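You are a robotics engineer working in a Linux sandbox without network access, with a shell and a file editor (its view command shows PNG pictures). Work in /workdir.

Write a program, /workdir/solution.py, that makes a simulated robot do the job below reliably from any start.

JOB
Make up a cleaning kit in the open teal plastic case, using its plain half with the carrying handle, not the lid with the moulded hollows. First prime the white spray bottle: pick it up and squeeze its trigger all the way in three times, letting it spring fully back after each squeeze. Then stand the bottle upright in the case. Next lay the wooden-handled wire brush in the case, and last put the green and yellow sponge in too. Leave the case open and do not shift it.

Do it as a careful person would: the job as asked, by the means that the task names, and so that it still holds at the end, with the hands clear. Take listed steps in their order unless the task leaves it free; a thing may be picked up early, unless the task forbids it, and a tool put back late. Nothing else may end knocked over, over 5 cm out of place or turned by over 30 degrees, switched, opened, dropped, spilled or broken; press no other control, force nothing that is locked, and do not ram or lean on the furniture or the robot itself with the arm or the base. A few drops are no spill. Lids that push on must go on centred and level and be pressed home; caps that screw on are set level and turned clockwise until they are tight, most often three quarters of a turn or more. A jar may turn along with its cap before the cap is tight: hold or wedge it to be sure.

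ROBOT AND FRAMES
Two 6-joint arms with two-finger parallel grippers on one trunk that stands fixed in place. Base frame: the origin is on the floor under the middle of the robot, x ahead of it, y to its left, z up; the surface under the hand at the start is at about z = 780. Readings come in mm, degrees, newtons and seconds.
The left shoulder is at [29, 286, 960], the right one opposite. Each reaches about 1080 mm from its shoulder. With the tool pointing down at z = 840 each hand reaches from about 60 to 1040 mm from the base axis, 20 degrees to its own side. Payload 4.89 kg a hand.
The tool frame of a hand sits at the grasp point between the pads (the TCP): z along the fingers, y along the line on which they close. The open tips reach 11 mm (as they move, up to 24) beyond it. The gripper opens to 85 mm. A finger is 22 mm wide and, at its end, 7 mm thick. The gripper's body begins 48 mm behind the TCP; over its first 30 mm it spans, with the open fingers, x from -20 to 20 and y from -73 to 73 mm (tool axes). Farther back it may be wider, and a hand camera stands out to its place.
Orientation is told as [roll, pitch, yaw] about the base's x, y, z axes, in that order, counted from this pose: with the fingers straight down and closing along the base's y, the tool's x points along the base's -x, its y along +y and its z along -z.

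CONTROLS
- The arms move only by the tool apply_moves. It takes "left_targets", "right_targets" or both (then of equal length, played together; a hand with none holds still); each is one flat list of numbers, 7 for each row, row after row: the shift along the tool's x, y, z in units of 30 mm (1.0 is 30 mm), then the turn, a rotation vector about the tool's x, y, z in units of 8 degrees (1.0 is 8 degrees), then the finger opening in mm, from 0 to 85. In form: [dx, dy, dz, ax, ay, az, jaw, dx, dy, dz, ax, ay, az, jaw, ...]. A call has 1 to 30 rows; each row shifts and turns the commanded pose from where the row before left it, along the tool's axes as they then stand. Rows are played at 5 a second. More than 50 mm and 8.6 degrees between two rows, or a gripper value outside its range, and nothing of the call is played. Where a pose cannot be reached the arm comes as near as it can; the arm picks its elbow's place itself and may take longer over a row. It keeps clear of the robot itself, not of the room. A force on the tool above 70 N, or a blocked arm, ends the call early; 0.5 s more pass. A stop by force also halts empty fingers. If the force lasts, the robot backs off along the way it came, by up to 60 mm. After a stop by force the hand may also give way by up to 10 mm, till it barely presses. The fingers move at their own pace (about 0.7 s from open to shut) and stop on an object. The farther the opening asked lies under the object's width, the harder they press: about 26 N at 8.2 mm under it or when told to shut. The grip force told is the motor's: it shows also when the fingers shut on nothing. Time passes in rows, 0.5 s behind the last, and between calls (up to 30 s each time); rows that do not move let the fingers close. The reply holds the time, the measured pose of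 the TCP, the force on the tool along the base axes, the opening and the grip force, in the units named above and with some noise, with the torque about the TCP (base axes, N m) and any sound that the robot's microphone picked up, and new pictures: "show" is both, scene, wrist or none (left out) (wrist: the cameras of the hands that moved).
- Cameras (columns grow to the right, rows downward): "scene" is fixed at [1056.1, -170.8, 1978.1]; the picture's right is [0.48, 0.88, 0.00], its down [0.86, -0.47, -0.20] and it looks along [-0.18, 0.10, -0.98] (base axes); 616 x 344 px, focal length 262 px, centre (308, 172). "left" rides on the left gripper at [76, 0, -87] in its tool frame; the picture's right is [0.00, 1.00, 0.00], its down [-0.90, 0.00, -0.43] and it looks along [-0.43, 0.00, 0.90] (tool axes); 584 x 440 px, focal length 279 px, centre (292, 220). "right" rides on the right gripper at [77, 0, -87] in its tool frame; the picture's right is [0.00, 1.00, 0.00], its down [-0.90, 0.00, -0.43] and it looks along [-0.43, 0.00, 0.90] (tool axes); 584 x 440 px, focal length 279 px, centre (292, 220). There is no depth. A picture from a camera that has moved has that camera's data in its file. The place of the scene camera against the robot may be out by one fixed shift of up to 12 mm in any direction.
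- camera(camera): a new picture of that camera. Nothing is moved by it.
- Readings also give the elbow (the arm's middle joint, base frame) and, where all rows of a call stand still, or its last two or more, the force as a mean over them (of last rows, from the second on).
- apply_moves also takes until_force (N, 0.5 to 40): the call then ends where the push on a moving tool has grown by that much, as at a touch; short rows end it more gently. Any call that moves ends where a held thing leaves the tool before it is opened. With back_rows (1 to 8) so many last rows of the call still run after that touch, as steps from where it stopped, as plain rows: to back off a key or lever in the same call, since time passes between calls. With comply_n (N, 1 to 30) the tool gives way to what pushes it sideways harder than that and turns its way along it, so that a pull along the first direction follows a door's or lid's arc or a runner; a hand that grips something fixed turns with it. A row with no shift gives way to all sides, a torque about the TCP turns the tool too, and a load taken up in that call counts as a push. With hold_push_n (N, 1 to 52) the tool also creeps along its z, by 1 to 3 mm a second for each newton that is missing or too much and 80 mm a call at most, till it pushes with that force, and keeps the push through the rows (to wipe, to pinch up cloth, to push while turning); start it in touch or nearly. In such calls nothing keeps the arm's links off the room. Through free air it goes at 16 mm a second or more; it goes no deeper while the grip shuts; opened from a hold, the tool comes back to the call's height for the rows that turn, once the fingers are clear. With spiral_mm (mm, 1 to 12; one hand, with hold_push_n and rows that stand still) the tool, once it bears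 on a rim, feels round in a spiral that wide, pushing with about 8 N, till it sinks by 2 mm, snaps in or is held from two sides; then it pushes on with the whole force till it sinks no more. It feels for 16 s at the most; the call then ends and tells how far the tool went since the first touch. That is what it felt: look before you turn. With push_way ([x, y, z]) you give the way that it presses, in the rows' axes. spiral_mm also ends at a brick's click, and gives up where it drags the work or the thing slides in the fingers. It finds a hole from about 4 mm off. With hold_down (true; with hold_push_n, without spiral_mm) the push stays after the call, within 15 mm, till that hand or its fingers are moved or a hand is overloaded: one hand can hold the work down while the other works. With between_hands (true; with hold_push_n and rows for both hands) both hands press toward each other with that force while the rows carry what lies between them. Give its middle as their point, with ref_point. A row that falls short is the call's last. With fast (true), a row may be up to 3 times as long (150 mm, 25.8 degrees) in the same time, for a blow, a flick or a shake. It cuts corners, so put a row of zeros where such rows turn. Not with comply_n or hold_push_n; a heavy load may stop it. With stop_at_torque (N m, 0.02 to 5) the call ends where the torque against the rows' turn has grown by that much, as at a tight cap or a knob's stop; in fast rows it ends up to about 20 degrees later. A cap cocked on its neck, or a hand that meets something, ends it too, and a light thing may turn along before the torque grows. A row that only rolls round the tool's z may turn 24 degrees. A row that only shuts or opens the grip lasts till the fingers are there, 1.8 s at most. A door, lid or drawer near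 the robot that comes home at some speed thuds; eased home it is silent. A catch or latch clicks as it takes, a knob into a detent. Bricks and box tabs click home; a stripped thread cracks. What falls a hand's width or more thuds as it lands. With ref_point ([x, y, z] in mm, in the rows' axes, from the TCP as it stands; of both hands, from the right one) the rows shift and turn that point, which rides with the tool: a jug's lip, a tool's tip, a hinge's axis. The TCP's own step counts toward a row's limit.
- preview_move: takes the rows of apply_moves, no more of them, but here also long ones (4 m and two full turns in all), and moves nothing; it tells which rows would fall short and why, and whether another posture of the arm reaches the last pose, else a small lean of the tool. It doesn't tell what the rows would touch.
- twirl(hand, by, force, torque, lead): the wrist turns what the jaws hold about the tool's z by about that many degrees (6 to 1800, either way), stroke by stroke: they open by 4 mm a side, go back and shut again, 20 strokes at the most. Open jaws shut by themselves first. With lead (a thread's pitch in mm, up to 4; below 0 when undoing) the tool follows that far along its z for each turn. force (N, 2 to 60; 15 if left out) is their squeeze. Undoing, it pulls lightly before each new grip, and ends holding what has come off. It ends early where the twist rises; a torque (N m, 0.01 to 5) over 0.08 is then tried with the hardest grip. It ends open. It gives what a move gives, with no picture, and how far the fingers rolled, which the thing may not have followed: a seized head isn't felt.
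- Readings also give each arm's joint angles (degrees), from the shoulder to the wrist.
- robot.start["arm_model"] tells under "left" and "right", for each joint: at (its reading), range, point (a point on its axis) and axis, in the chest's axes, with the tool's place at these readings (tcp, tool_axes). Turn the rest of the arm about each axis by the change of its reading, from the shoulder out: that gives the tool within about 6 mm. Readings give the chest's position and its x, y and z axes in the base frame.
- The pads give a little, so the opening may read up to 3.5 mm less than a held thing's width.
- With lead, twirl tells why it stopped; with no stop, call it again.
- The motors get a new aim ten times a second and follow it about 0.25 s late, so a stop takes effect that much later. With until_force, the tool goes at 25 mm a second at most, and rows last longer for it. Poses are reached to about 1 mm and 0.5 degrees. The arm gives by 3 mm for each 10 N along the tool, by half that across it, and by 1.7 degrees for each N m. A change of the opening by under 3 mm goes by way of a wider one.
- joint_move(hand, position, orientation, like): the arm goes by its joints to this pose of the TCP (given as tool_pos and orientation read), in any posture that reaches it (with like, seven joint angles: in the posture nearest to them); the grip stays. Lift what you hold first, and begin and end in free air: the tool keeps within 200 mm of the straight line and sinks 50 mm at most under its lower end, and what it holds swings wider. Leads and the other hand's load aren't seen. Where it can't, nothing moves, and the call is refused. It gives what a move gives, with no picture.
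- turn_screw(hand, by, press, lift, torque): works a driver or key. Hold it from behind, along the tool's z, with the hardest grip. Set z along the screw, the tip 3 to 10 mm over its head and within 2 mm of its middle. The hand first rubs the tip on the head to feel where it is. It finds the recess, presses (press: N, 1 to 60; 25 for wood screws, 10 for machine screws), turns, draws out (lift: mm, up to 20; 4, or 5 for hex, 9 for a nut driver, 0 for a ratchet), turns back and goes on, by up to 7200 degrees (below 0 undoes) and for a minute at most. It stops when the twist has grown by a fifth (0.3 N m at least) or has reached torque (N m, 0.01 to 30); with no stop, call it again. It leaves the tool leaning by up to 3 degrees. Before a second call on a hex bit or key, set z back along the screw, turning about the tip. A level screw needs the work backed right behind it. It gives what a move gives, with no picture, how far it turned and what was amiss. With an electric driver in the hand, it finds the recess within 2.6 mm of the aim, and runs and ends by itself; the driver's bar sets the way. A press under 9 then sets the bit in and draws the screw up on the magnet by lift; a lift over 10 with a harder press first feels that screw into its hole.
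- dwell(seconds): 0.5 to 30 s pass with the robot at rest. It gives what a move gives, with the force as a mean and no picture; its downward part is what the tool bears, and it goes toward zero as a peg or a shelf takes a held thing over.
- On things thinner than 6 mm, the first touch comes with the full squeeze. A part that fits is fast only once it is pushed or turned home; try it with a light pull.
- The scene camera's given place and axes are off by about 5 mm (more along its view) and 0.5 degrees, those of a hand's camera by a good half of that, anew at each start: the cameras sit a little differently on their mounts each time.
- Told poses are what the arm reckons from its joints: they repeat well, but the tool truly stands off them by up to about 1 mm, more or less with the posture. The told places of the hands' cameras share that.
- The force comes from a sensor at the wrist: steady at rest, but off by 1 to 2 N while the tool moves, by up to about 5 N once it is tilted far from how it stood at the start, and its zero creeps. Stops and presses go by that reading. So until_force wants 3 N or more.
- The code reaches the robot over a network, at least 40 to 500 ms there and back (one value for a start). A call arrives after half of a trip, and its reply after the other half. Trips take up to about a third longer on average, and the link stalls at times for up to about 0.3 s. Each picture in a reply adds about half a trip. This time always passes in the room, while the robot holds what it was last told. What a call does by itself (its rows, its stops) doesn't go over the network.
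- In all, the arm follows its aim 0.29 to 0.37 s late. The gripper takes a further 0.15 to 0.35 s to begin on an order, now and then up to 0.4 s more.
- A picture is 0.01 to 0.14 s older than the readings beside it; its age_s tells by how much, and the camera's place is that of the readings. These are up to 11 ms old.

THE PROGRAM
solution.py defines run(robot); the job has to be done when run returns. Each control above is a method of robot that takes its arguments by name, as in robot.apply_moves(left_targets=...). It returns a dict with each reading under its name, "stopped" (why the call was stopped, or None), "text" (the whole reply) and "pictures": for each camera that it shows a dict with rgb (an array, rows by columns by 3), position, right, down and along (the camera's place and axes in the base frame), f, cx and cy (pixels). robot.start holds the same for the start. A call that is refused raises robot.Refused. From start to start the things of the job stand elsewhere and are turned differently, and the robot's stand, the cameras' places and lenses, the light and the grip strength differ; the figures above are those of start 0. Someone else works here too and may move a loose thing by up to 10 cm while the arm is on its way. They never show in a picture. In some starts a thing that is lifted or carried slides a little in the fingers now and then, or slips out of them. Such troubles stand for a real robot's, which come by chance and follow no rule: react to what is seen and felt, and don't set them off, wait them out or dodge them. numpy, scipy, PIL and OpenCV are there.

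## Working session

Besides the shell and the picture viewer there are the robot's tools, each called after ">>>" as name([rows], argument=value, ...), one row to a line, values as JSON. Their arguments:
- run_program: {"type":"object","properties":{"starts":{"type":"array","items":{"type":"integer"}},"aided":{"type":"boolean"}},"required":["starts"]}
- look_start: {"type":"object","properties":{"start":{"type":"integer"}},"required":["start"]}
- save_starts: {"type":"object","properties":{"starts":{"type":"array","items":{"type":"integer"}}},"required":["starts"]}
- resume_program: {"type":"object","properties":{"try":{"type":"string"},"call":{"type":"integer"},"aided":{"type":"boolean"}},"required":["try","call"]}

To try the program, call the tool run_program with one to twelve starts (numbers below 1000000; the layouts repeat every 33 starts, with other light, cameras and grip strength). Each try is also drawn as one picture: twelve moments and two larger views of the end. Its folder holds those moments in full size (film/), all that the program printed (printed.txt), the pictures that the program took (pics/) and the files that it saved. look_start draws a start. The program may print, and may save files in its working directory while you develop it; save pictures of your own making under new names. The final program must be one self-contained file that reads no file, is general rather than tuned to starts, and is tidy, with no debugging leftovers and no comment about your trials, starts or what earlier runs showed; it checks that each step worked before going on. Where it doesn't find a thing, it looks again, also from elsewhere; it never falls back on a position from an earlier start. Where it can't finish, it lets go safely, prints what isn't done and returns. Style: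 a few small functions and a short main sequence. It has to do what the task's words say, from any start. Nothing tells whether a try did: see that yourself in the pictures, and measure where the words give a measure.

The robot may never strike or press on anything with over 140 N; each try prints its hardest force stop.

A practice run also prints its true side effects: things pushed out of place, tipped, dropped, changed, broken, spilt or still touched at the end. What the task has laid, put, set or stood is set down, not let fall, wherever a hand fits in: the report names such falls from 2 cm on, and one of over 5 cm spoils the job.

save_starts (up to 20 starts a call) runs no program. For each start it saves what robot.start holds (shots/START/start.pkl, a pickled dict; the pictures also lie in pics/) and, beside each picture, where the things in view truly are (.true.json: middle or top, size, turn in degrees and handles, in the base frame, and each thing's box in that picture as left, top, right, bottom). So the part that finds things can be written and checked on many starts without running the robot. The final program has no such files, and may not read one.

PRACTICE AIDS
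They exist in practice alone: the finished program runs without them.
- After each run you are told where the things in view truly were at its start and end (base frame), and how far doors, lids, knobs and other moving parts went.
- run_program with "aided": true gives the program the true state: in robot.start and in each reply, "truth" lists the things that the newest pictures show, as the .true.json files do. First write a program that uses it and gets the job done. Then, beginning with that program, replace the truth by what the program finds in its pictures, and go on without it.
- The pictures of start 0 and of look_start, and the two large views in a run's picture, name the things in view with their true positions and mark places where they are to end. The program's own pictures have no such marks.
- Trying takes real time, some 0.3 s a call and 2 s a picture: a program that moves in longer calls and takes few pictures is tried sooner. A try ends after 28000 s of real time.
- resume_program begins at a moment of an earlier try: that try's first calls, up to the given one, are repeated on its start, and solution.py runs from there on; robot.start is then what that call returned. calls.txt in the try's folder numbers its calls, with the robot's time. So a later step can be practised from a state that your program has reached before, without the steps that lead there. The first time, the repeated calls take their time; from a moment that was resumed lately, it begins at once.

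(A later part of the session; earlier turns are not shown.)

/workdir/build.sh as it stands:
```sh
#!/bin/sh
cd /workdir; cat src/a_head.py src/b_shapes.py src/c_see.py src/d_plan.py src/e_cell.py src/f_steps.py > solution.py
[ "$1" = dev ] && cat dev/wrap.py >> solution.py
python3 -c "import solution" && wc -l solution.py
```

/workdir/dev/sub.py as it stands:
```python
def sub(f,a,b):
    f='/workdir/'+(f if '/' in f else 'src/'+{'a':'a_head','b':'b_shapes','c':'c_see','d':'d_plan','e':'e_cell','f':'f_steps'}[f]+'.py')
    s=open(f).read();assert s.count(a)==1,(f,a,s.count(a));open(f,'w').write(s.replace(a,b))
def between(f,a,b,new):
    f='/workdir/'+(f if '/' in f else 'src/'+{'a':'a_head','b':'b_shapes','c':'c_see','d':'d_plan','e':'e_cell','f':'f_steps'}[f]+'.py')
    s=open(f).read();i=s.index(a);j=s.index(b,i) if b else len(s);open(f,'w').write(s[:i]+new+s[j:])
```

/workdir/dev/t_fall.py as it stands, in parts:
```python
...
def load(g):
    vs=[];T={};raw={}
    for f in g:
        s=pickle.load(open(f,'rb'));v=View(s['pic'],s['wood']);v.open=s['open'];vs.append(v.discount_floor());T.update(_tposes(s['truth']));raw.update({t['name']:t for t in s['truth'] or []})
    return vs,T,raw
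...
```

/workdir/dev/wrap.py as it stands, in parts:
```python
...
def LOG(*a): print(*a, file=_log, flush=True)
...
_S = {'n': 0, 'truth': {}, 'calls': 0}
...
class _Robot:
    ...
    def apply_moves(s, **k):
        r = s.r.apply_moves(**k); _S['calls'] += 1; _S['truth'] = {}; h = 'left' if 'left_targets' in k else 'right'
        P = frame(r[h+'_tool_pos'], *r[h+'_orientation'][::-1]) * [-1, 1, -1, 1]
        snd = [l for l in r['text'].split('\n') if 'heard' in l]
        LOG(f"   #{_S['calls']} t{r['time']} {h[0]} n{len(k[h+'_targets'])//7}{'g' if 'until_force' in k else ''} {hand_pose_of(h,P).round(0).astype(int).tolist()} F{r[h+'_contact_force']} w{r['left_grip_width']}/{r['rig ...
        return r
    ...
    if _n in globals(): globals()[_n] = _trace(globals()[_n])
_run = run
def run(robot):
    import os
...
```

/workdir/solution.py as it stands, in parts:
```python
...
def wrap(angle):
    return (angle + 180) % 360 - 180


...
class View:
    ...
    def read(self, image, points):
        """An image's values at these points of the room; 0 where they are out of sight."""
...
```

>>> run_program(starts=[128,129,130,131,132,133,134,135,136,137,138,139])

```text
start 128: the program ran to its end; ended at 283 s after 99 calls; force stops 0; side effects: none; picture: runs/015_start128/film.png
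truly, at the start (base frame, mm): spray bottle middle [772.0, -33.0, 915.0], turned -136.0 degrees; spray bottle trigger middle [798.0, -7.0, 1005.0], turned to -0.0 degrees (shut 0.0, open 20.0); teal tool case top [1000.0, -329.0, 788.0], turned 156.0 degrees; wire brush middle [672.0, 336.0, 800.0], turned -143.0 degrees; sponge middle [799.0, 134.0, 796.0]; tool case middle [1012.0, -297.0, 816.0], turned 159.0 degrees; steel surface plate middle [488.0, 35.0, 786.0], turned -45.0 degrees
truly, at the end (base frame, mm): spray bottle middle [1045.0, -389.0, 923.0], turned 175.0 degrees; spray bottle trigger middle [1082.0, -393.0, 1013.0], turned to -0.0 degrees (shut 0.0, open 20.0); teal tool case top [1000.0, -329.0, 788.0], turned 156.0 degrees; wire brush middle [1022.0, -292.0, 808.0], turned 167.0 degrees; sponge middle [917.0, -348.0, 804.0]; tool case middle [1012.0, -297.0, 816.0], turned 159.0 degrees
truly, parts that move: spray bottle trigger turns from 0 (shut) to 20 (open) degrees: -0 at the start, -0 to 20 on the way, -0 at the end; tool case lid turns from 0 (shut) to 175 (open) degrees: 175 at the start, 175 to 175 on the way, 175 at the end; inner tool case latch turns from 0 (shut) to 100 (open) degrees: 17 at the start, 17 to 17 on the way, 17 at the end; tester run key slides from 0 (shut) to 2 (open) mm: -0 at the start, -0 to -0 on the way, -0 at the end; tester test key slides from 0 (shut) to 2 (open) mm: -0 at the start, -0 to -0 on the way, -0 at the end; outer tool case latch turns from 0 (shut) to 100 (open) degrees: 17 at the start, 17 to 17 on the way, 17 at the end
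Setback: the fingers met something on the way down to the brush.
The bottle is primed and the kit is packed.

start 129: the program ran to its end; ended at 726 s after 238 calls; force stops 0; side effects: none; picture: runs/015_start129/film.png
truly, at the start (base frame, mm): spray bottle middle [1008.0, 141.0, 915.0], turned 25.0 degrees; spray bottle trigger middle [975.0, 126.0, 1005.0], turned to -0.0 degrees (shut 0.0, open 20.0); teal tool case top [882.0, -235.0, 788.0], turned -76.0 degrees; wire brush middle [595.0, 237.0, 800.0], turned -165.0 degrees; sponge middle [728.0, 134.0, 796.0]; tool case middle [849.0, -245.0, 816.0], turned -73.0 degrees; tester test key middle [849.0, 286.0, 852.0], slid to -0.0 (shut 0.0, open 2.0); steel surface plate middle [417.0, 35.0, 786.0], turned -45.0 degrees
truly, at the end (base frame, mm): spray bottle middle [929.0, -301.0, 923.0], turned -163.0 degrees; spray bottle trigger middle [964.0, -290.0, 1013.0], turned to -0.0 degrees (shut 0.0, open 20.0); teal tool case top [882.0, -235.0, 788.0], turned -76.0 degrees; wire brush middle [832.0, -234.0, 808.0], turned 100.0 degrees; sponge middle [900.0, -164.0, 804.0]; tool case middle [849.0, -245.0, 816.0], turned -73.0 degrees
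truly, parts that move: spray bottle trigger turns from 0 (shut) to 20 (open) degrees: -0 at the start, -0 to 20 on the way, -0 at the end; tester test key slides from 0 (shut) to 2 (open) mm: -0 at the start, -0 to -0 on the way, -0 at the end; tester run key slides from 0 (shut) to 2 (open) mm: -0 at the start, -0 to -0 on the way, -0 at the end; outer tool case latch turns from 0 (shut) to 100 (open) degrees: 17 at the start, 17 to 17 on the way, 17 at the end; grinder collet turns from 0 (shut) to 360 (open) degrees: 0 at the start, 0 to 0 on the way, 0 at the end; tool case lid turns from 0 (shut) to 175 (open) degrees: 175 at the start, 175 to 175 on the way, 175 at the end; grinder switch slides from 0 (shut) to 12 (open) mm: 0 at the start, 0 to 0 on the way, 0 at the end; inner tool case latch turns from 0 (shut) to 100 (open) degrees: 17 at the start, 17 to 17 on the way, 17 at the end
Setback: the bottle is no longer between the fingers.
Setback: the bottle is no longer between the fingers.
Setback: the fallen bottle is not where it was expected.
Setback: the bottle is no longer between the fingers.
Setback: the left arm did not get where it was sent (stopped in row 10 (left hand): the held thing left the tool; the commanded pose is now the measured one).
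Setback: the bottle is no longer between the fingers.
The bottle is primed and the kit is packed.

start 130: the program ran to its end; ended at 417 s after 147 calls; force stops 0; side effects: none; picture: runs/015_start130/film.png
truly, at the start (base frame, mm): spray bottle middle [831.0, 26.0, 915.0], turned -138.0 degrees; spray bottle trigger middle [858.0, 51.0, 1005.0], turned to -0.0 degrees (shut 0.0, open 20.0); teal tool case top [921.0, -365.0, 788.0], turned -103.0 degrees; wire brush middle [703.0, 302.0, 800.0], turned -134.0 degrees; sponge middle [728.0, 135.0, 796.0]; tool case middle [887.0, -359.0, 816.0], turned -100.0 degrees; steel surface plate middle [417.0, 36.0, 786.0], turned -45.0 degrees
truly, at the end (base frame, mm): spray bottle middle [932.0, -448.0, 923.0], turned 170.0 degrees; spray bottle trigger middle [968.0, -454.0, 1013.0], turned to -0.0 degrees (shut 0.0, open 20.0); teal tool case top [921.0, -365.0, 788.0], turned -103.0 degrees; wire brush middle [876.0, -341.0, 808.0], turned 73.0 degrees; sponge middle [957.0, -341.0, 804.0]; tool case middle [887.0, -359.0, 816.0], turned -100.0 degrees
truly, parts that move: spray bottle trigger turns from 0 (shut) to 20 (open) degrees: -0 at the start, -0 to 20 on the way, -0 at the end; tester run key slides from 0 (shut) to 2 (open) mm: -0 at the start, -0 to -0 on the way, -0 at the end; tester test key slides from 0 (shut) to 2 (open) mm: -0 at the start, -0 to -0 on the way, -0 at the end; tool case lid turns from 0 (shut) to 175 (open) degrees: 175 at the start, 175 to 175 on the way, 175 at the end; inner tool case latch turns from 0 (shut) to 100 (open) degrees: 17 at the start, 17 to 17 on the way, 17 at the end; outer tool case latch turns from 0 (shut) to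 100 (open) degrees: 17 at the start, 17 to 17 on the way, 17 at the end
Setback: the bottle has slid down to the fingertips.
Setback: the fingers did not close properly on the brush.
Setback: the brush is no longer between the fingers.
The bottle is primed and the kit is packed.

start 131: the program ran to its end; ended at 592 s after 214 calls; force stops 0; side effects: none; picture: runs/015_start131/film.png
truly, at the start (base frame, mm): spray bottle middle [662.0, 77.0, 915.0], turned -101.0 degrees; spray bottle trigger middle [669.0, 113.0, 1005.0], turned to -0.0 degrees (shut 0.0, open 20.0); teal tool case top [894.0, -249.0, 788.0], turned -52.0 degrees; wire brush middle [660.0, 404.0, 800.0], turned -164.0 degrees; sponge middle [728.0, 205.0, 796.0]; tool case middle [868.0, -272.0, 816.0], turned -49.0 degrees; steel surface plate middle [417.0, 106.0, 786.0], turned -45.0 degrees
truly, at the end (base frame, mm): spray bottle middle [882.0, -161.0, 923.0], turned 131.0 degrees; spray bottle trigger middle [906.0, -189.0, 1013.0], turned to -0.0 degrees (shut 0.0, open 20.0); teal tool case top [894.0, -249.0, 788.0], turned -52.0 degrees; wire brush middle [877.0, -279.0, 808.0], turned 122.0 degrees; sponge middle [962.0, -268.0, 804.0]; tool case middle [868.0, -272.0, 816.0], turned -49.0 degrees
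truly, parts that move: spray bottle trigger turns from 0 (shut) to 20 (open) degrees: -0 at the start, -0 to 20 on the way, -0 at the end; tester run key slides from 0 (shut) to 2 (open) mm: -0 at the start, -0 to -0 on the way, -0 at the end; tester test key slides from 0 (shut) to 2 (open) mm: -0 at the start, -0 to -0 on the way, -0 at the end; tool case lid turns from 0 (shut) to 175 (open) degrees: 175 at the start, 175 to 175 on the way, 175 at the end; outer tool case latch turns from 0 (shut) to 100 (open) degrees: 17 at the start, 17 to 17 on the way, 17 at the end
Setback: the bottle is no longer between the fingers.
Setback: the bottle is no longer between the fingers.
Setback: the left arm did not get where it was sent (stopped in row 6 (left hand): the held thing left the tool; the commanded pose is now the measured one).
Setback: the left arm did not get where it was sent (stopped in row 9 (left hand): the held thing left the tool; the commanded pose is now the measured one).
Setback: the bottle has slid down to the fingertips.
The bottle is primed and the kit is packed.

start 132: the program ran to its end; ended at 248 s after 83 calls; force stops 0; side effects: none; picture: runs/015_start132/film.png
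truly, at the start (base frame, mm): spray bottle middle [738.0, -5.0, 915.0], turned -156.0 degrees; spray bottle trigger middle [772.0, 10.0, 1005.0], turned to -0.0 degrees (shut 0.0, open 20.0); teal tool case top [969.0, -408.0, 788.0], turned -19.0 degrees; wire brush middle [705.0, 332.0, 800.0], turned 27.0 degrees; sponge middle [728.0, 134.0, 796.0]; tool case middle [959.0, -441.0, 816.0], turned -16.0 degrees; steel surface plate middle [417.0, 35.0, 786.0], turned -45.0 degrees; tester test key middle [849.0, 286.0, 852.0], slid to -0.0 (shut 0.0, open 2.0)
truly, at the end (base frame, mm): spray bottle middle [1039.0, -388.0, 923.0], turned 179.0 degrees; spray bottle trigger middle [1076.0, -389.0, 1013.0], turned to -0.0 degrees (shut 0.0, open 20.0); teal tool case top [969.0, -408.0, 788.0], turned -19.0 degrees; wire brush middle [959.0, -446.0, 808.0], turned -16.0 degrees; sponge middle [911.0, -353.0, 804.0]; tool case middle [959.0, -441.0, 816.0], turned -16.0 degrees
truly, parts that move: spray bottle trigger turns from 0 (shut) to 20 (open) degrees: -0 at the start, -0 to 20 on the way, -0 at the end; tester test key slides from 0 (shut) to 2 (open) mm: -0 at the start, -0 to -0 on the way, -0 at the end; outer tool case latch turns from 0 (shut) to 100 (open) degrees: 17 at the start, 17 to 17 on the way, 17 at the end; tester run key slides from 0 (shut) to 2 (open) mm: -0 at the start, -0 to -0 on the way, -0 at the end; tool case lid turns from 0 (shut) to 175 (open) degrees: 175 at the start, 175 to 175 on the way, 175 at the end; carton end flap turns from -70 (shut) to 40 (open) degrees: -0.1 at the start, -0.1 to -0.1 on the way, -0.1 at the end; carton bottom flap turns from -100 (shut) to 30 (open) degrees: 0.1 at the start, 0.1 to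 0.1 on the way, 0.1 at the end; carton top flap turns from -60 (shut) to 65 (open) degrees: 0 at the start, 0 to 0 on the way, 0 at the end
The bottle is primed and the kit is packed.

start 133: the program ran to its end; ended at 313 s after 102 calls; force stops 0; side effects: none; picture: runs/015_start133/film.png
truly, at the start (base frame, mm): spray bottle middle [567.0, -15.0, 915.0], turned 175.0 degrees; spray bottle trigger middle [604.0, -18.0, 1005.0], turned to -0.0 degrees (shut 0.0, open 20.0); teal tool case top [896.0, -333.0, 788.0], turned -36.0 degrees; wire brush middle [643.0, 400.0, 800.0], turned -131.0 degrees; sponge middle [693.0, 170.0, 796.0]; tool case middle [877.0, -362.0, 816.0], turned -33.0 degrees; steel surface plate middle [382.0, 71.0, 786.0], turned -45.0 degrees; tester test key middle [814.0, 322.0, 852.0], slid to -0.0 (shut 0.0, open 2.0)
truly, at the end (base frame, mm): spray bottle middle [839.0, -244.0, 923.0], turned -32.0 degrees; spray bottle trigger middle [808.0, -225.0, 1013.0], turned to -0.0 degrees (shut 0.0, open 20.0); teal tool case top [896.0, -333.0, 788.0], turned -36.0 degrees; wire brush middle [875.0, -364.0, 808.0], turned 140.0 degrees; sponge middle [966.0, -333.0, 804.0]; tool case middle [877.0, -362.0, 816.0], turned -33.0 degrees
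truly, parts that move: spray bottle trigger turns from 0 (shut) to 20 (open) degrees: -0 at the start, -0 to 20 on the way, -0 at the end; tester test key slides from 0 (shut) to 2 (open) mm: -0 at the start, -0 to -0 on the way, -0 at the end; outer tool case latch turns from 0 (shut) to 100 (open) degrees: 17 at the start, 17 to 17 on the way, 17 at the end; tester run key slides from 0 (shut) to 2 (open) mm: -0 at the start, -0 to -0 on the way, -0 at the end; tool case lid turns from 0 (shut) to 175 (open) degrees: 175 at the start, 175 to 175 on the way, 175 at the end; inner tool case latch turns from 0 (shut) to 100 (open) degrees: 17 at the start, 17 to 17 on the way, 17 at the end
The bottle is primed and the kit is packed.

start 134: the program ran to its end; ended at 491 s after 159 calls; force stops 0; side effects: none; picture: runs/015_start134/film.png
truly, at the start (base frame, mm): spray bottle middle [982.0, 163.0, 915.0], turned -111.0 degrees; spray bottle trigger middle [995.0, 197.0, 1005.0], turned to -0.0 degrees (shut 0.0, open 20.0); teal tool case top [937.0, -314.0, 788.0], turned -166.0 degrees; wire brush middle [651.0, 441.0, 800.0], turned 30.0 degrees; sponge middle [693.0, 170.0, 796.0]; tool case middle [927.0, -281.0, 816.0], turned -163.0 degrees; tester test key middle [814.0, 322.0, 852.0], slid to -0.0 (shut 0.0, open 2.0); tester run key middle [880.0, 255.0, 852.0], slid to -0.0 (shut 0.0, open 2.0); steel surface plate middle [382.0, 71.0, 786.0], turned -45.0 degrees
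truly, at the end (base frame, mm): spray bottle middle [1028.0, -330.0, 923.0], turned -179.0 degrees; spray bottle trigger middle [1065.0, -329.0, 1013.0], turned to -0.0 degrees (shut 0.0, open 20.0); teal tool case top [937.0, -314.0, 788.0], turned -166.0 degrees; wire brush middle [941.0, -270.0, 808.0], turned 24.0 degrees; sponge middle [901.0, -363.0, 804.0]; tool case middle [927.0, -281.0, 816.0], turned -163.0 degrees
truly, parts that move: spray bottle trigger turns from 0 (shut) to 20 (open) degrees: -0 at the start, -0 to 20 on the way, -0 at the end; tester test key slides from 0 (shut) to 2 (open) mm: -0 at the start, -0 to -0 on the way, -0 at the end; tester run key slides from 0 (shut) to 2 (open) mm: -0 at the start, -0 to -0 on the way, -0 at the end; tool case lid turns from 0 (shut) to 175 (open) degrees: 175 at the start, 175 to 175 on the way, 175 at the end; grinder collet turns from 0 (shut) to 360 (open) degrees: 0 at the start, 0 to 0 on the way, 0 at the end; grinder switch slides from 0 (shut) to 12 (open) mm: 0 at the start, 0 to 0 on the way, 0 at the end; outer tool case latch turns from 0 (shut) to 100 (open) degrees: 17 at the start, 17 to 17 on the way, 17 at the end; inner tool case latch turns from 0 (shut) to 100 (open) degrees: 17 at the start, 17 to 17 on the way, 17 at the end
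Setback: the left arm did not get where it was sent (stopped in row 9 (left hand): the held thing left the tool; the commanded pose is now the measured one).
Setback: the left arm did not get where it was sent (stopped in row 9 (left hand): the held thing left the tool; the commanded pose is now the measured one).
The bottle is primed and the kit is packed.

start 135: the program ran to its end; ended at 470 s after 153 calls; force stops 0; side effects: none; picture: runs/015_start135/film.png
truly, at the start (base frame, mm): spray bottle middle [851.0, -14.0, 915.0], turned -137.0 degrees; spray bottle trigger middle [878.0, 11.0, 1005.0], turned to -0.0 degrees (shut 0.0, open 20.0); teal tool case top [904.0, -344.0, 788.0], turned 65.0 degrees; wire brush middle [707.0, -11.0, 800.0], turned 136.0 degrees; sponge middle [764.0, 99.0, 796.0]; tool case middle [936.0, -358.0, 816.0], turned 68.0 degrees; outer tool case latch middle [501.0, -318.0, 894.0], turned to 17.0 degrees (shut 0.0, open 100.0); tool case lid middle [687.0, -255.0, 816.0], turned to 175.0 degrees (shut 0.0, open 175.0); inner tool case latch middle [598.0, -81.0, 894.0], turned to 17.0 degrees (shut 0.0, open 100.0); steel surface plate middle [453.0, 0.0, 786.0], turned -45.0 degrees
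truly, at the end (base frame, mm): spray bottle middle [881.0, -274.0, 923.0], turned -111.0 degrees; spray bottle trigger middle [895.0, -240.0, 1013.0], turned to -0.0 degrees (shut 0.0, open 20.0); teal tool case top [904.0, -344.0, 788.0], turned 65.0 degrees; wire brush middle [934.0, -359.0, 808.0], turned -111.0 degrees; sponge middle [840.0, -404.0, 804.0]; tool case middle [936.0, -358.0, 816.0], turned 68.0 degrees; outer tool case latch middle [501.0, -318.0, 894.0], turned to 17.0 degrees (shut 0.0, open 100.0)
truly, parts that move: spray bottle trigger turns from 0 (shut) to 20 (open) degrees: -0 at the start, -0 to 20 on the way, -0 at the end; outer tool case latch turns from 0 (shut) to 100 (open) degrees: 17 at the start, 17 to 17 on the way, 17 at the end; tool case lid turns from 0 (shut) to 175 (open) degrees: 175 at the start, 175 to 175 on the way, 175 at the end; inner tool case latch turns from 0 (shut) to 100 (open) degrees: 17 at the start, 17 to 17 on the way, 17 at the end; tester run key slides from 0 (shut) to 2 (open) mm: -0 at the start, -0 to -0 on the way, -0 at the end; tester test key slides from 0 (shut) to 2 (open) mm: -0 at the start, -0 to -0 on the way, -0 at the end
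Setback: the left arm did not get where it was sent (stopped in row 6 (left hand): the held thing left the tool; the commanded pose is now the measured one).
Setback: the left arm did not get where it was sent (stopped in row 9 (left hand): the held thing left the tool; the commanded pose is now the measured one).
The bottle is primed and the kit is packed.

start 136: the program ran to its end; ended at 534 s after 167 calls; force stops 0; side effects: none; picture: runs/015_start136/film.png
truly, at the start (base frame, mm): spray bottle middle [687.0, -52.0, 915.0], turned -72.0 degrees; spray bottle trigger middle [676.0, -17.0, 1005.0], turned to -0.0 degrees (shut 0.0, open 20.0); teal tool case top [1075.0, -369.0, 788.0], turned 42.0 degrees; wire brush middle [675.0, 350.0, 800.0], turned -129.0 degrees; sponge middle [799.0, 135.0, 796.0]; tool case middle [1100.0, -393.0, 816.0], turned 46.0 degrees; outer tool case latch middle [712.0, -192.0, 894.0], turned to 17.0 degrees (shut 0.0, open 100.0); steel surface plate middle [488.0, 36.0, 786.0], turned -45.0 degrees; tester test key middle [920.0, 287.0, 852.0], slid to -0.0 (shut 0.0, open 2.0); inner tool case latch middle [891.0, -9.0, 894.0], turned to 17.0 degrees (shut 0.0, open 100.0)
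truly, at the end (base frame, mm): spray bottle middle [1091.0, -313.0, 923.0], turned -149.0 degrees; spray bottle trigger middle [1122.0, -294.0, 1013.0], turned to -0.0 degrees (shut 0.0, open 20.0); teal tool case top [1075.0, -369.0, 788.0], turned 42.0 degrees; wire brush middle [1091.0, -415.0, 808.0], turned -141.0 degrees; sponge middle [1012.0, -390.0, 804.0]; tool case middle [1100.0, -393.0, 816.0], turned 46.0 degrees
truly, parts that move: spray bottle trigger turns from 0 (shut) to 20 (open) degrees: -0 at the start, -0 to 20 on the way, -0 at the end; outer tool case latch turns from 0 (shut) to 100 (open) degrees: 17 at the start, 17 to 17 on the way, 17 at the end; tester test key slides from 0 (shut) to 2 (open) mm: -0 at the start, -0 to -0 on the way, -0 at the end; inner tool case latch turns from 0 (shut) to 100 (open) degrees: 17 at the start, 17 to 17 on the way, 17 at the end; tool case lid turns from 0 (shut) to 175 (open) degrees: 175 at the start, 175 to 175 on the way, 175 at the end; tester run key slides from 0 (shut) to 2 (open) mm: -0 at the start, -0 to -0 on the way, -0 at the end; carton bottom flap turns from -100 (shut) to 30 (open) degrees: 0.1 at the start, 0.1 to 0.1 on the way, 0.1 at the end; carton end flap turns from -70 (shut) to 40 (open) degrees: -0.1 at the start, -0.1 to -0.1 on the way, -0.1 at the end
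Setback: the bottle is no longer between the fingers.
Setback: the brush is no longer between the fingers.
Setback: the brush is no longer between the fingers.
Setback: no clear way for the right arm.
The bottle is primed and the kit is packed.

start 137: the program ran to its end; ended at 326 s after 117 calls; force stops 0; side effects: none; picture: runs/015_start137/film.png
truly, at the start (base frame, mm): spray bottle middle [769.0, -12.0, 915.0], turned 54.0 degrees; spray bottle trigger middle [747.0, -41.0, 1005.0], turned to -0.0 degrees (shut 0.0, open 20.0); teal tool case top [945.0, -270.0, 788.0], turned -88.0 degrees; wire brush middle [554.0, 94.0, 800.0], turned -46.0 degrees; sponge middle [728.0, 135.0, 796.0]; tool case middle [911.0, -273.0, 816.0], turned -85.0 degrees; steel surface plate middle [417.0, 36.0, 786.0], turned -45.0 degrees; tester test key middle [849.0, 287.0, 852.0], slid to -0.0 (shut 0.0, open 2.0)
truly, at the end (base frame, mm): spray bottle middle [985.0, -348.0, 923.0], turned -160.0 degrees; spray bottle trigger middle [1019.0, -336.0, 1013.0], turned to -0.0 degrees (shut 0.0, open 20.0); teal tool case top [945.0, -270.0, 788.0], turned -88.0 degrees; wire brush middle [899.0, -283.0, 808.0], turned -93.0 degrees; sponge middle [983.0, -229.0, 804.0]; tool case middle [911.0, -273.0, 816.0], turned -85.0 degrees
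truly, parts that move: spray bottle trigger turns from 0 (shut) to 20 (open) degrees: -0 at the start, -0 to 20 on the way, -0 at the end; tester test key slides from 0 (shut) to 2 (open) mm: -0 at the start, -0 to -0 on the way, -0 at the end; tester run key slides from 0 (shut) to 2 (open) mm: -0 at the start, -0 to -0 on the way, -0 at the end; tool case lid turns from 0 (shut) to 175 (open) degrees: 175 at the start, 175 to 175 on the way, 175 at the end; inner tool case latch turns from 0 (shut) to 100 (open) degrees: 17 at the start, 17 to 17 on the way, 17 at the end; outer tool case latch turns from 0 (shut) to 100 (open) degrees: 17 at the start, 17 to 17 on the way, 17 at the end
Setback: the bottle is no longer between the fingers.
The bottle is primed and the kit is packed.

start 138: the program ran to its end; ended at 287 s after 102 calls; force stops 0; side effects: none; picture: runs/015_start138/film.png
truly, at the start (base frame, mm): spray bottle middle [694.0, -105.0, 915.0], turned 52.0 degrees; spray bottle trigger middle [671.0, -134.0, 1005.0], turned to -0.0 degrees (shut 0.0, open 20.0); teal tool case top [892.0, -324.0, 788.0], turned -68.0 degrees; wire brush middle [788.0, 394.0, 801.0], turned -146.0 degrees; sponge middle [764.0, 99.0, 796.0]; tool case middle [861.0, -339.0, 816.0], turned -64.0 degrees; steel surface plate middle [453.0, 0.0, 786.0], turned -45.0 degrees; tester test key middle [885.0, 251.0, 852.0], slid to -0.0 (shut 0.0, open 2.0)
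truly, at the end (base frame, mm): spray bottle middle [884.0, -242.0, 923.0], turned 131.0 degrees; spray bottle trigger middle [908.0, -270.0, 1013.0], turned to -0.0 degrees (shut 0.0, open 20.0); teal tool case top [892.0, -324.0, 788.0], turned -68.0 degrees; wire brush middle [854.0, -344.0, 808.0], turned -60.0 degrees; sponge middle [952.0, -361.0, 804.0]; tool case middle [861.0, -339.0, 816.0], turned -64.0 degrees
truly, parts that move: spray bottle trigger turns from 0 (shut) to 20 (open) degrees: -0 at the start, -0 to 20 on the way, -0 at the end; tester test key slides from 0 (shut) to 2 (open) mm: -0 at the start, -0 to -0 on the way, -0 at the end; tester run key slides from 0 (shut) to 2 (open) mm: -0 at the start, -0 to -0 on the way, -0 at the end; tool case lid turns from 0 (shut) to 175 (open) degrees: 175 at the start, 175 to 175 on the way, 175 at the end; outer tool case latch turns from 0 (shut) to 100 (open) degrees: 17 at the start, 17 to 17 on the way, 17 at the end; inner tool case latch turns from 0 (shut) to 100 (open) degrees: 17 at the start, 17 to 17 on the way, 17 at the end
The bottle is primed and the kit is packed.

start 139: the program ran to its end; ended at 284 s after 101 calls; force stops 0; side effects: none; picture: runs/015_start139/film.png
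truly, at the start (base frame, mm): spray bottle middle [874.0, 59.0, 915.0], turned 54.0 degrees; spray bottle trigger middle [853.0, 29.0, 1005.0], turned to -0.0 degrees (shut 0.0, open 20.0); teal tool case top [930.0, -344.0, 788.0], turned -95.0 degrees; wire brush middle [496.0, 146.0, 800.0], turned -47.0 degrees; sponge middle [728.0, 135.0, 796.0]; tool case middle [895.0, -342.0, 816.0], turned -92.0 degrees; steel surface plate middle [417.0, 36.0, 786.0], turned -45.0 degrees; tester test key middle [849.0, 287.0, 852.0], slid to -0.0 (shut 0.0, open 2.0)
truly, at the end (base frame, mm): spray bottle middle [952.0, -422.0, 923.0], turned -168.0 degrees; spray bottle trigger middle [988.0, -414.0, 1013.0], turned to -0.0 degrees (shut 0.0, open 20.0); teal tool case top [930.0, -344.0, 788.0], turned -95.0 degrees; wire brush middle [878.0, -332.0, 808.0], turned -100.0 degrees; sponge middle [968.0, -306.0, 804.0]; tool case middle [895.0, -342.0, 816.0], turned -92.0 degrees
truly, parts that move: spray bottle trigger turns from 0 (shut) to 20 (open) degrees: -0 at the start, -0 to 20 on the way, -0 at the end; tester test key slides from 0 (shut) to 2 (open) mm: -0 at the start, -0 to -0 on the way, -0 at the end; tester run key slides from 0 (shut) to 2 (open) mm: -0 at the start, -0 to -0 on the way, -0 at the end; tool case lid turns from 0 (shut) to 175 (open) degrees: 175 at the start, 175 to 175 on the way, 175 at the end; inner tool case latch turns from 0 (shut) to 100 (open) degrees: 17 at the start, 17 to 17 on the way, 17 at the end; outer tool case latch turns from 0 (shut) to 100 (open) degrees: 17 at the start, 17 to 17 on the way, 17 at the end
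The bottle is primed and the kit is packed.
```

```bash
cd /workdir; head -5 runs/015_start134/calls.txt | cut -c1-300; wc -l runs/015_start134/calls.txt; grep -n -B4 -A4 "left the tool" runs/015_start134/calls.txt | cut -c1-260; ls runs/015_start134 runs/015_start134/pics | head -70
```

```text
1 4.4 s apply_moves
2 7.2 s apply_moves
3 7.6 s camera
4 8.2 s camera
5 8.8 s camera
159 runs/015_start134/calls.txt
runs/015_start134:
calls.txt
film
film.png
pics
printed.txt
solution.py

runs/015_start134/pics:
000_left.json
000_left.png
000_right.json
000_right.png
000_scene.json
000_scene.png
004_left.json
004_left.png
005_right.json
005_right.png
006_scene.json
006_scene.png
008_right.json
008_right.png
013_left.json
013_left.png
026_left.json
026_left.png
032_right.json
032_right.png
042_left.json
042_left.png
053_left.json
053_left.png
063_left.json
063_left.png
076_right.json
076_right.png
082_left.json
082_left.png
083_right.json
083_right.png
084_scene.json
084_scene.png
086_right.json
086_right.png
090_right.json
090_right.png
099_left.json
099_left.png
110_right.json
110_right.png
116_left.json
116_left.png
117_right.json
117_right.png
118_scene.json
118_scene.png
120_right.json
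120_right.png
124_right.json
124_right.png
132_left.json
132_left.png
141_left.json
141_left.png
150_right.json
150_right.png
155_right.json
155_right.png
172_right.json
```

View /workdir/runs/015_start134/film.png

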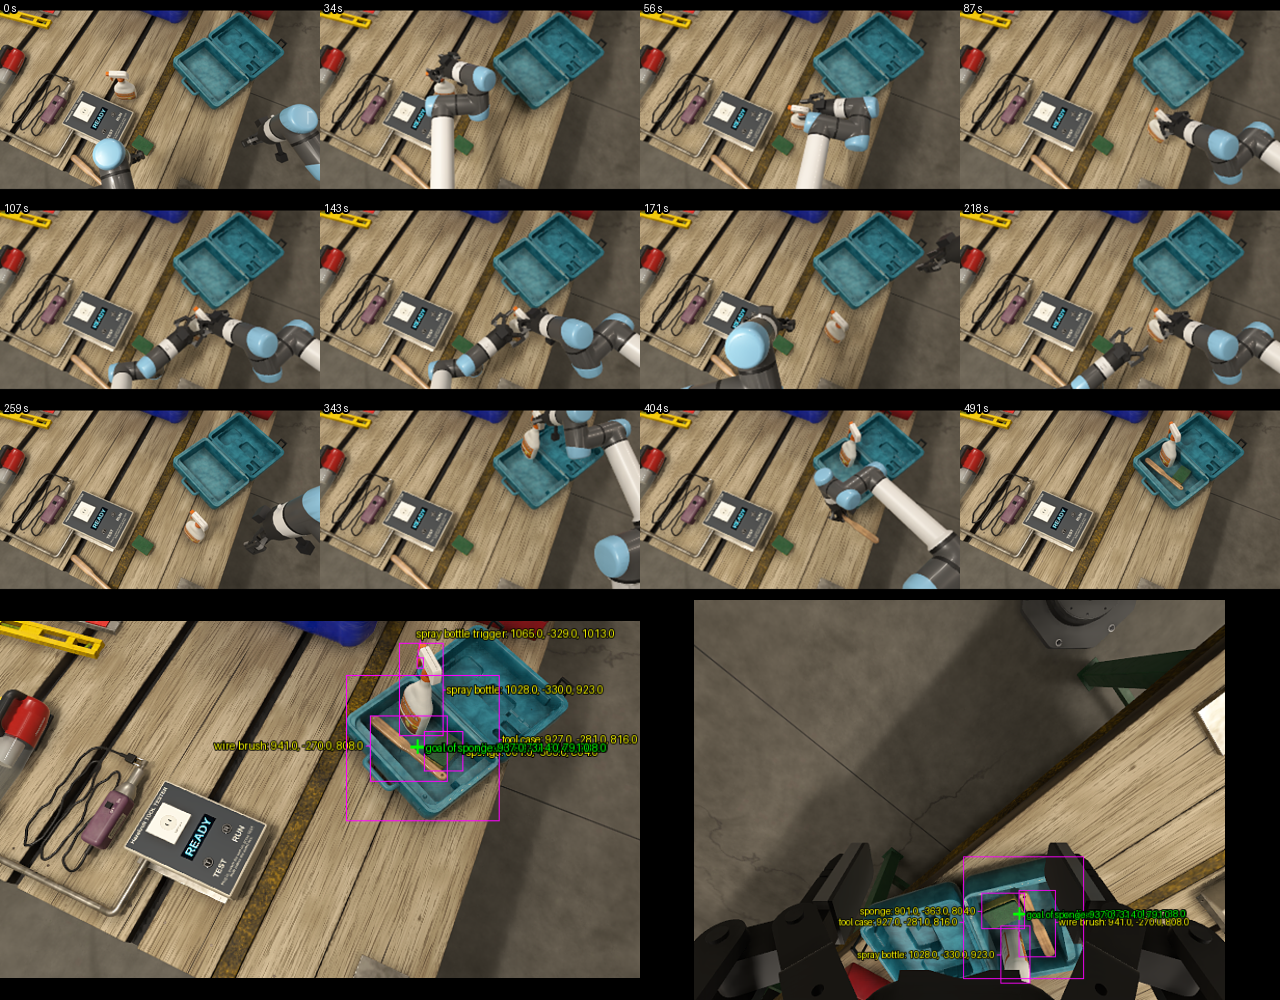

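```bash
cd /workdir/dev; python3 - <<'E'
from sub import *
sub('dev/wrap.py','''        r = s.r.apply_moves(**k); _S['calls'] += 1;''','''        if _S.get('sq'): k['show'] = 'wrist'
        r = s.r.apply_moves(**k); _S['calls'] += 1
        if _S.get('sq'):
            LOG('  TRIG', [{a: b for a, b in t.items() if a in ('centre', 'turned_to', 'angle', 'at', 'value', 'tilt', 'joint')} or t for t in r.get('truth') or [] if 'spray' in t['name']], 'rF', r['right_contact_force'], 'rg', r['right_grasp_force'])
        pass;''')
sub('dev/wrap.py','''_run = run
''','''_sq = squeeze
def squeeze(cell):
    _S['sq'] = True
    try: _sq(cell)
    finally: _S['sq'] = False
_run = run
''')
E
python3 - <<'E'
import json
for t in json.load(open('/workdir/shots/0/pics/000_left.true.json'))['things']+json.load(open('/workdir/shots/0/pics/000_right.true.json'))['things']:
    if 'trigger' in t['name']:print(t)
E
cd ..; ./build.sh dev; python3 -c "import ast;ast.parse(open('solution.py').read())"; grep -h -A7 "^squeeze" runs/014_start52/log.txt | cut -c1-150 | head -8
```

```text
1146 solution.py
squeeze
   #35 t100.4 l n10 [656, -78, 1035, -70, 85] F[0.5, 1.3, 0.5] w51.3/24.1 g41.0  heard: click
   #36 t101.6 l n1 [656, -77, 1035, -70, 85] F[-1.2, 0.2, 0.7] w50.7/24.1 g40.6 
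   #37 t104.2 l n8 [661, -77, 1037, -70, 85] F[-1.9, 2.4, 0.5] w76.2/24.1 g0.1 
   #38 t105.7 l n1 [662, -77, 1036, -70, 85] F[-2.0, 2.4, 0.2] w85.3/24.1 g0.1 
   #39 t108.0 l n7 [624, 28, 1046, -70, 85] F[-1.9, 1.1, 0.5] w85.3/24.1 g0.1 
   #40 snap 9 left
  fit bottle q0.79 a7840 at [654. -88. 829.] 20 moved [ 3.6 -0.  -1.2] -0.0 ERR [ 0.6  0.3 -1.4] yaw 0.2 pitch -0.9 truetilt 1
```

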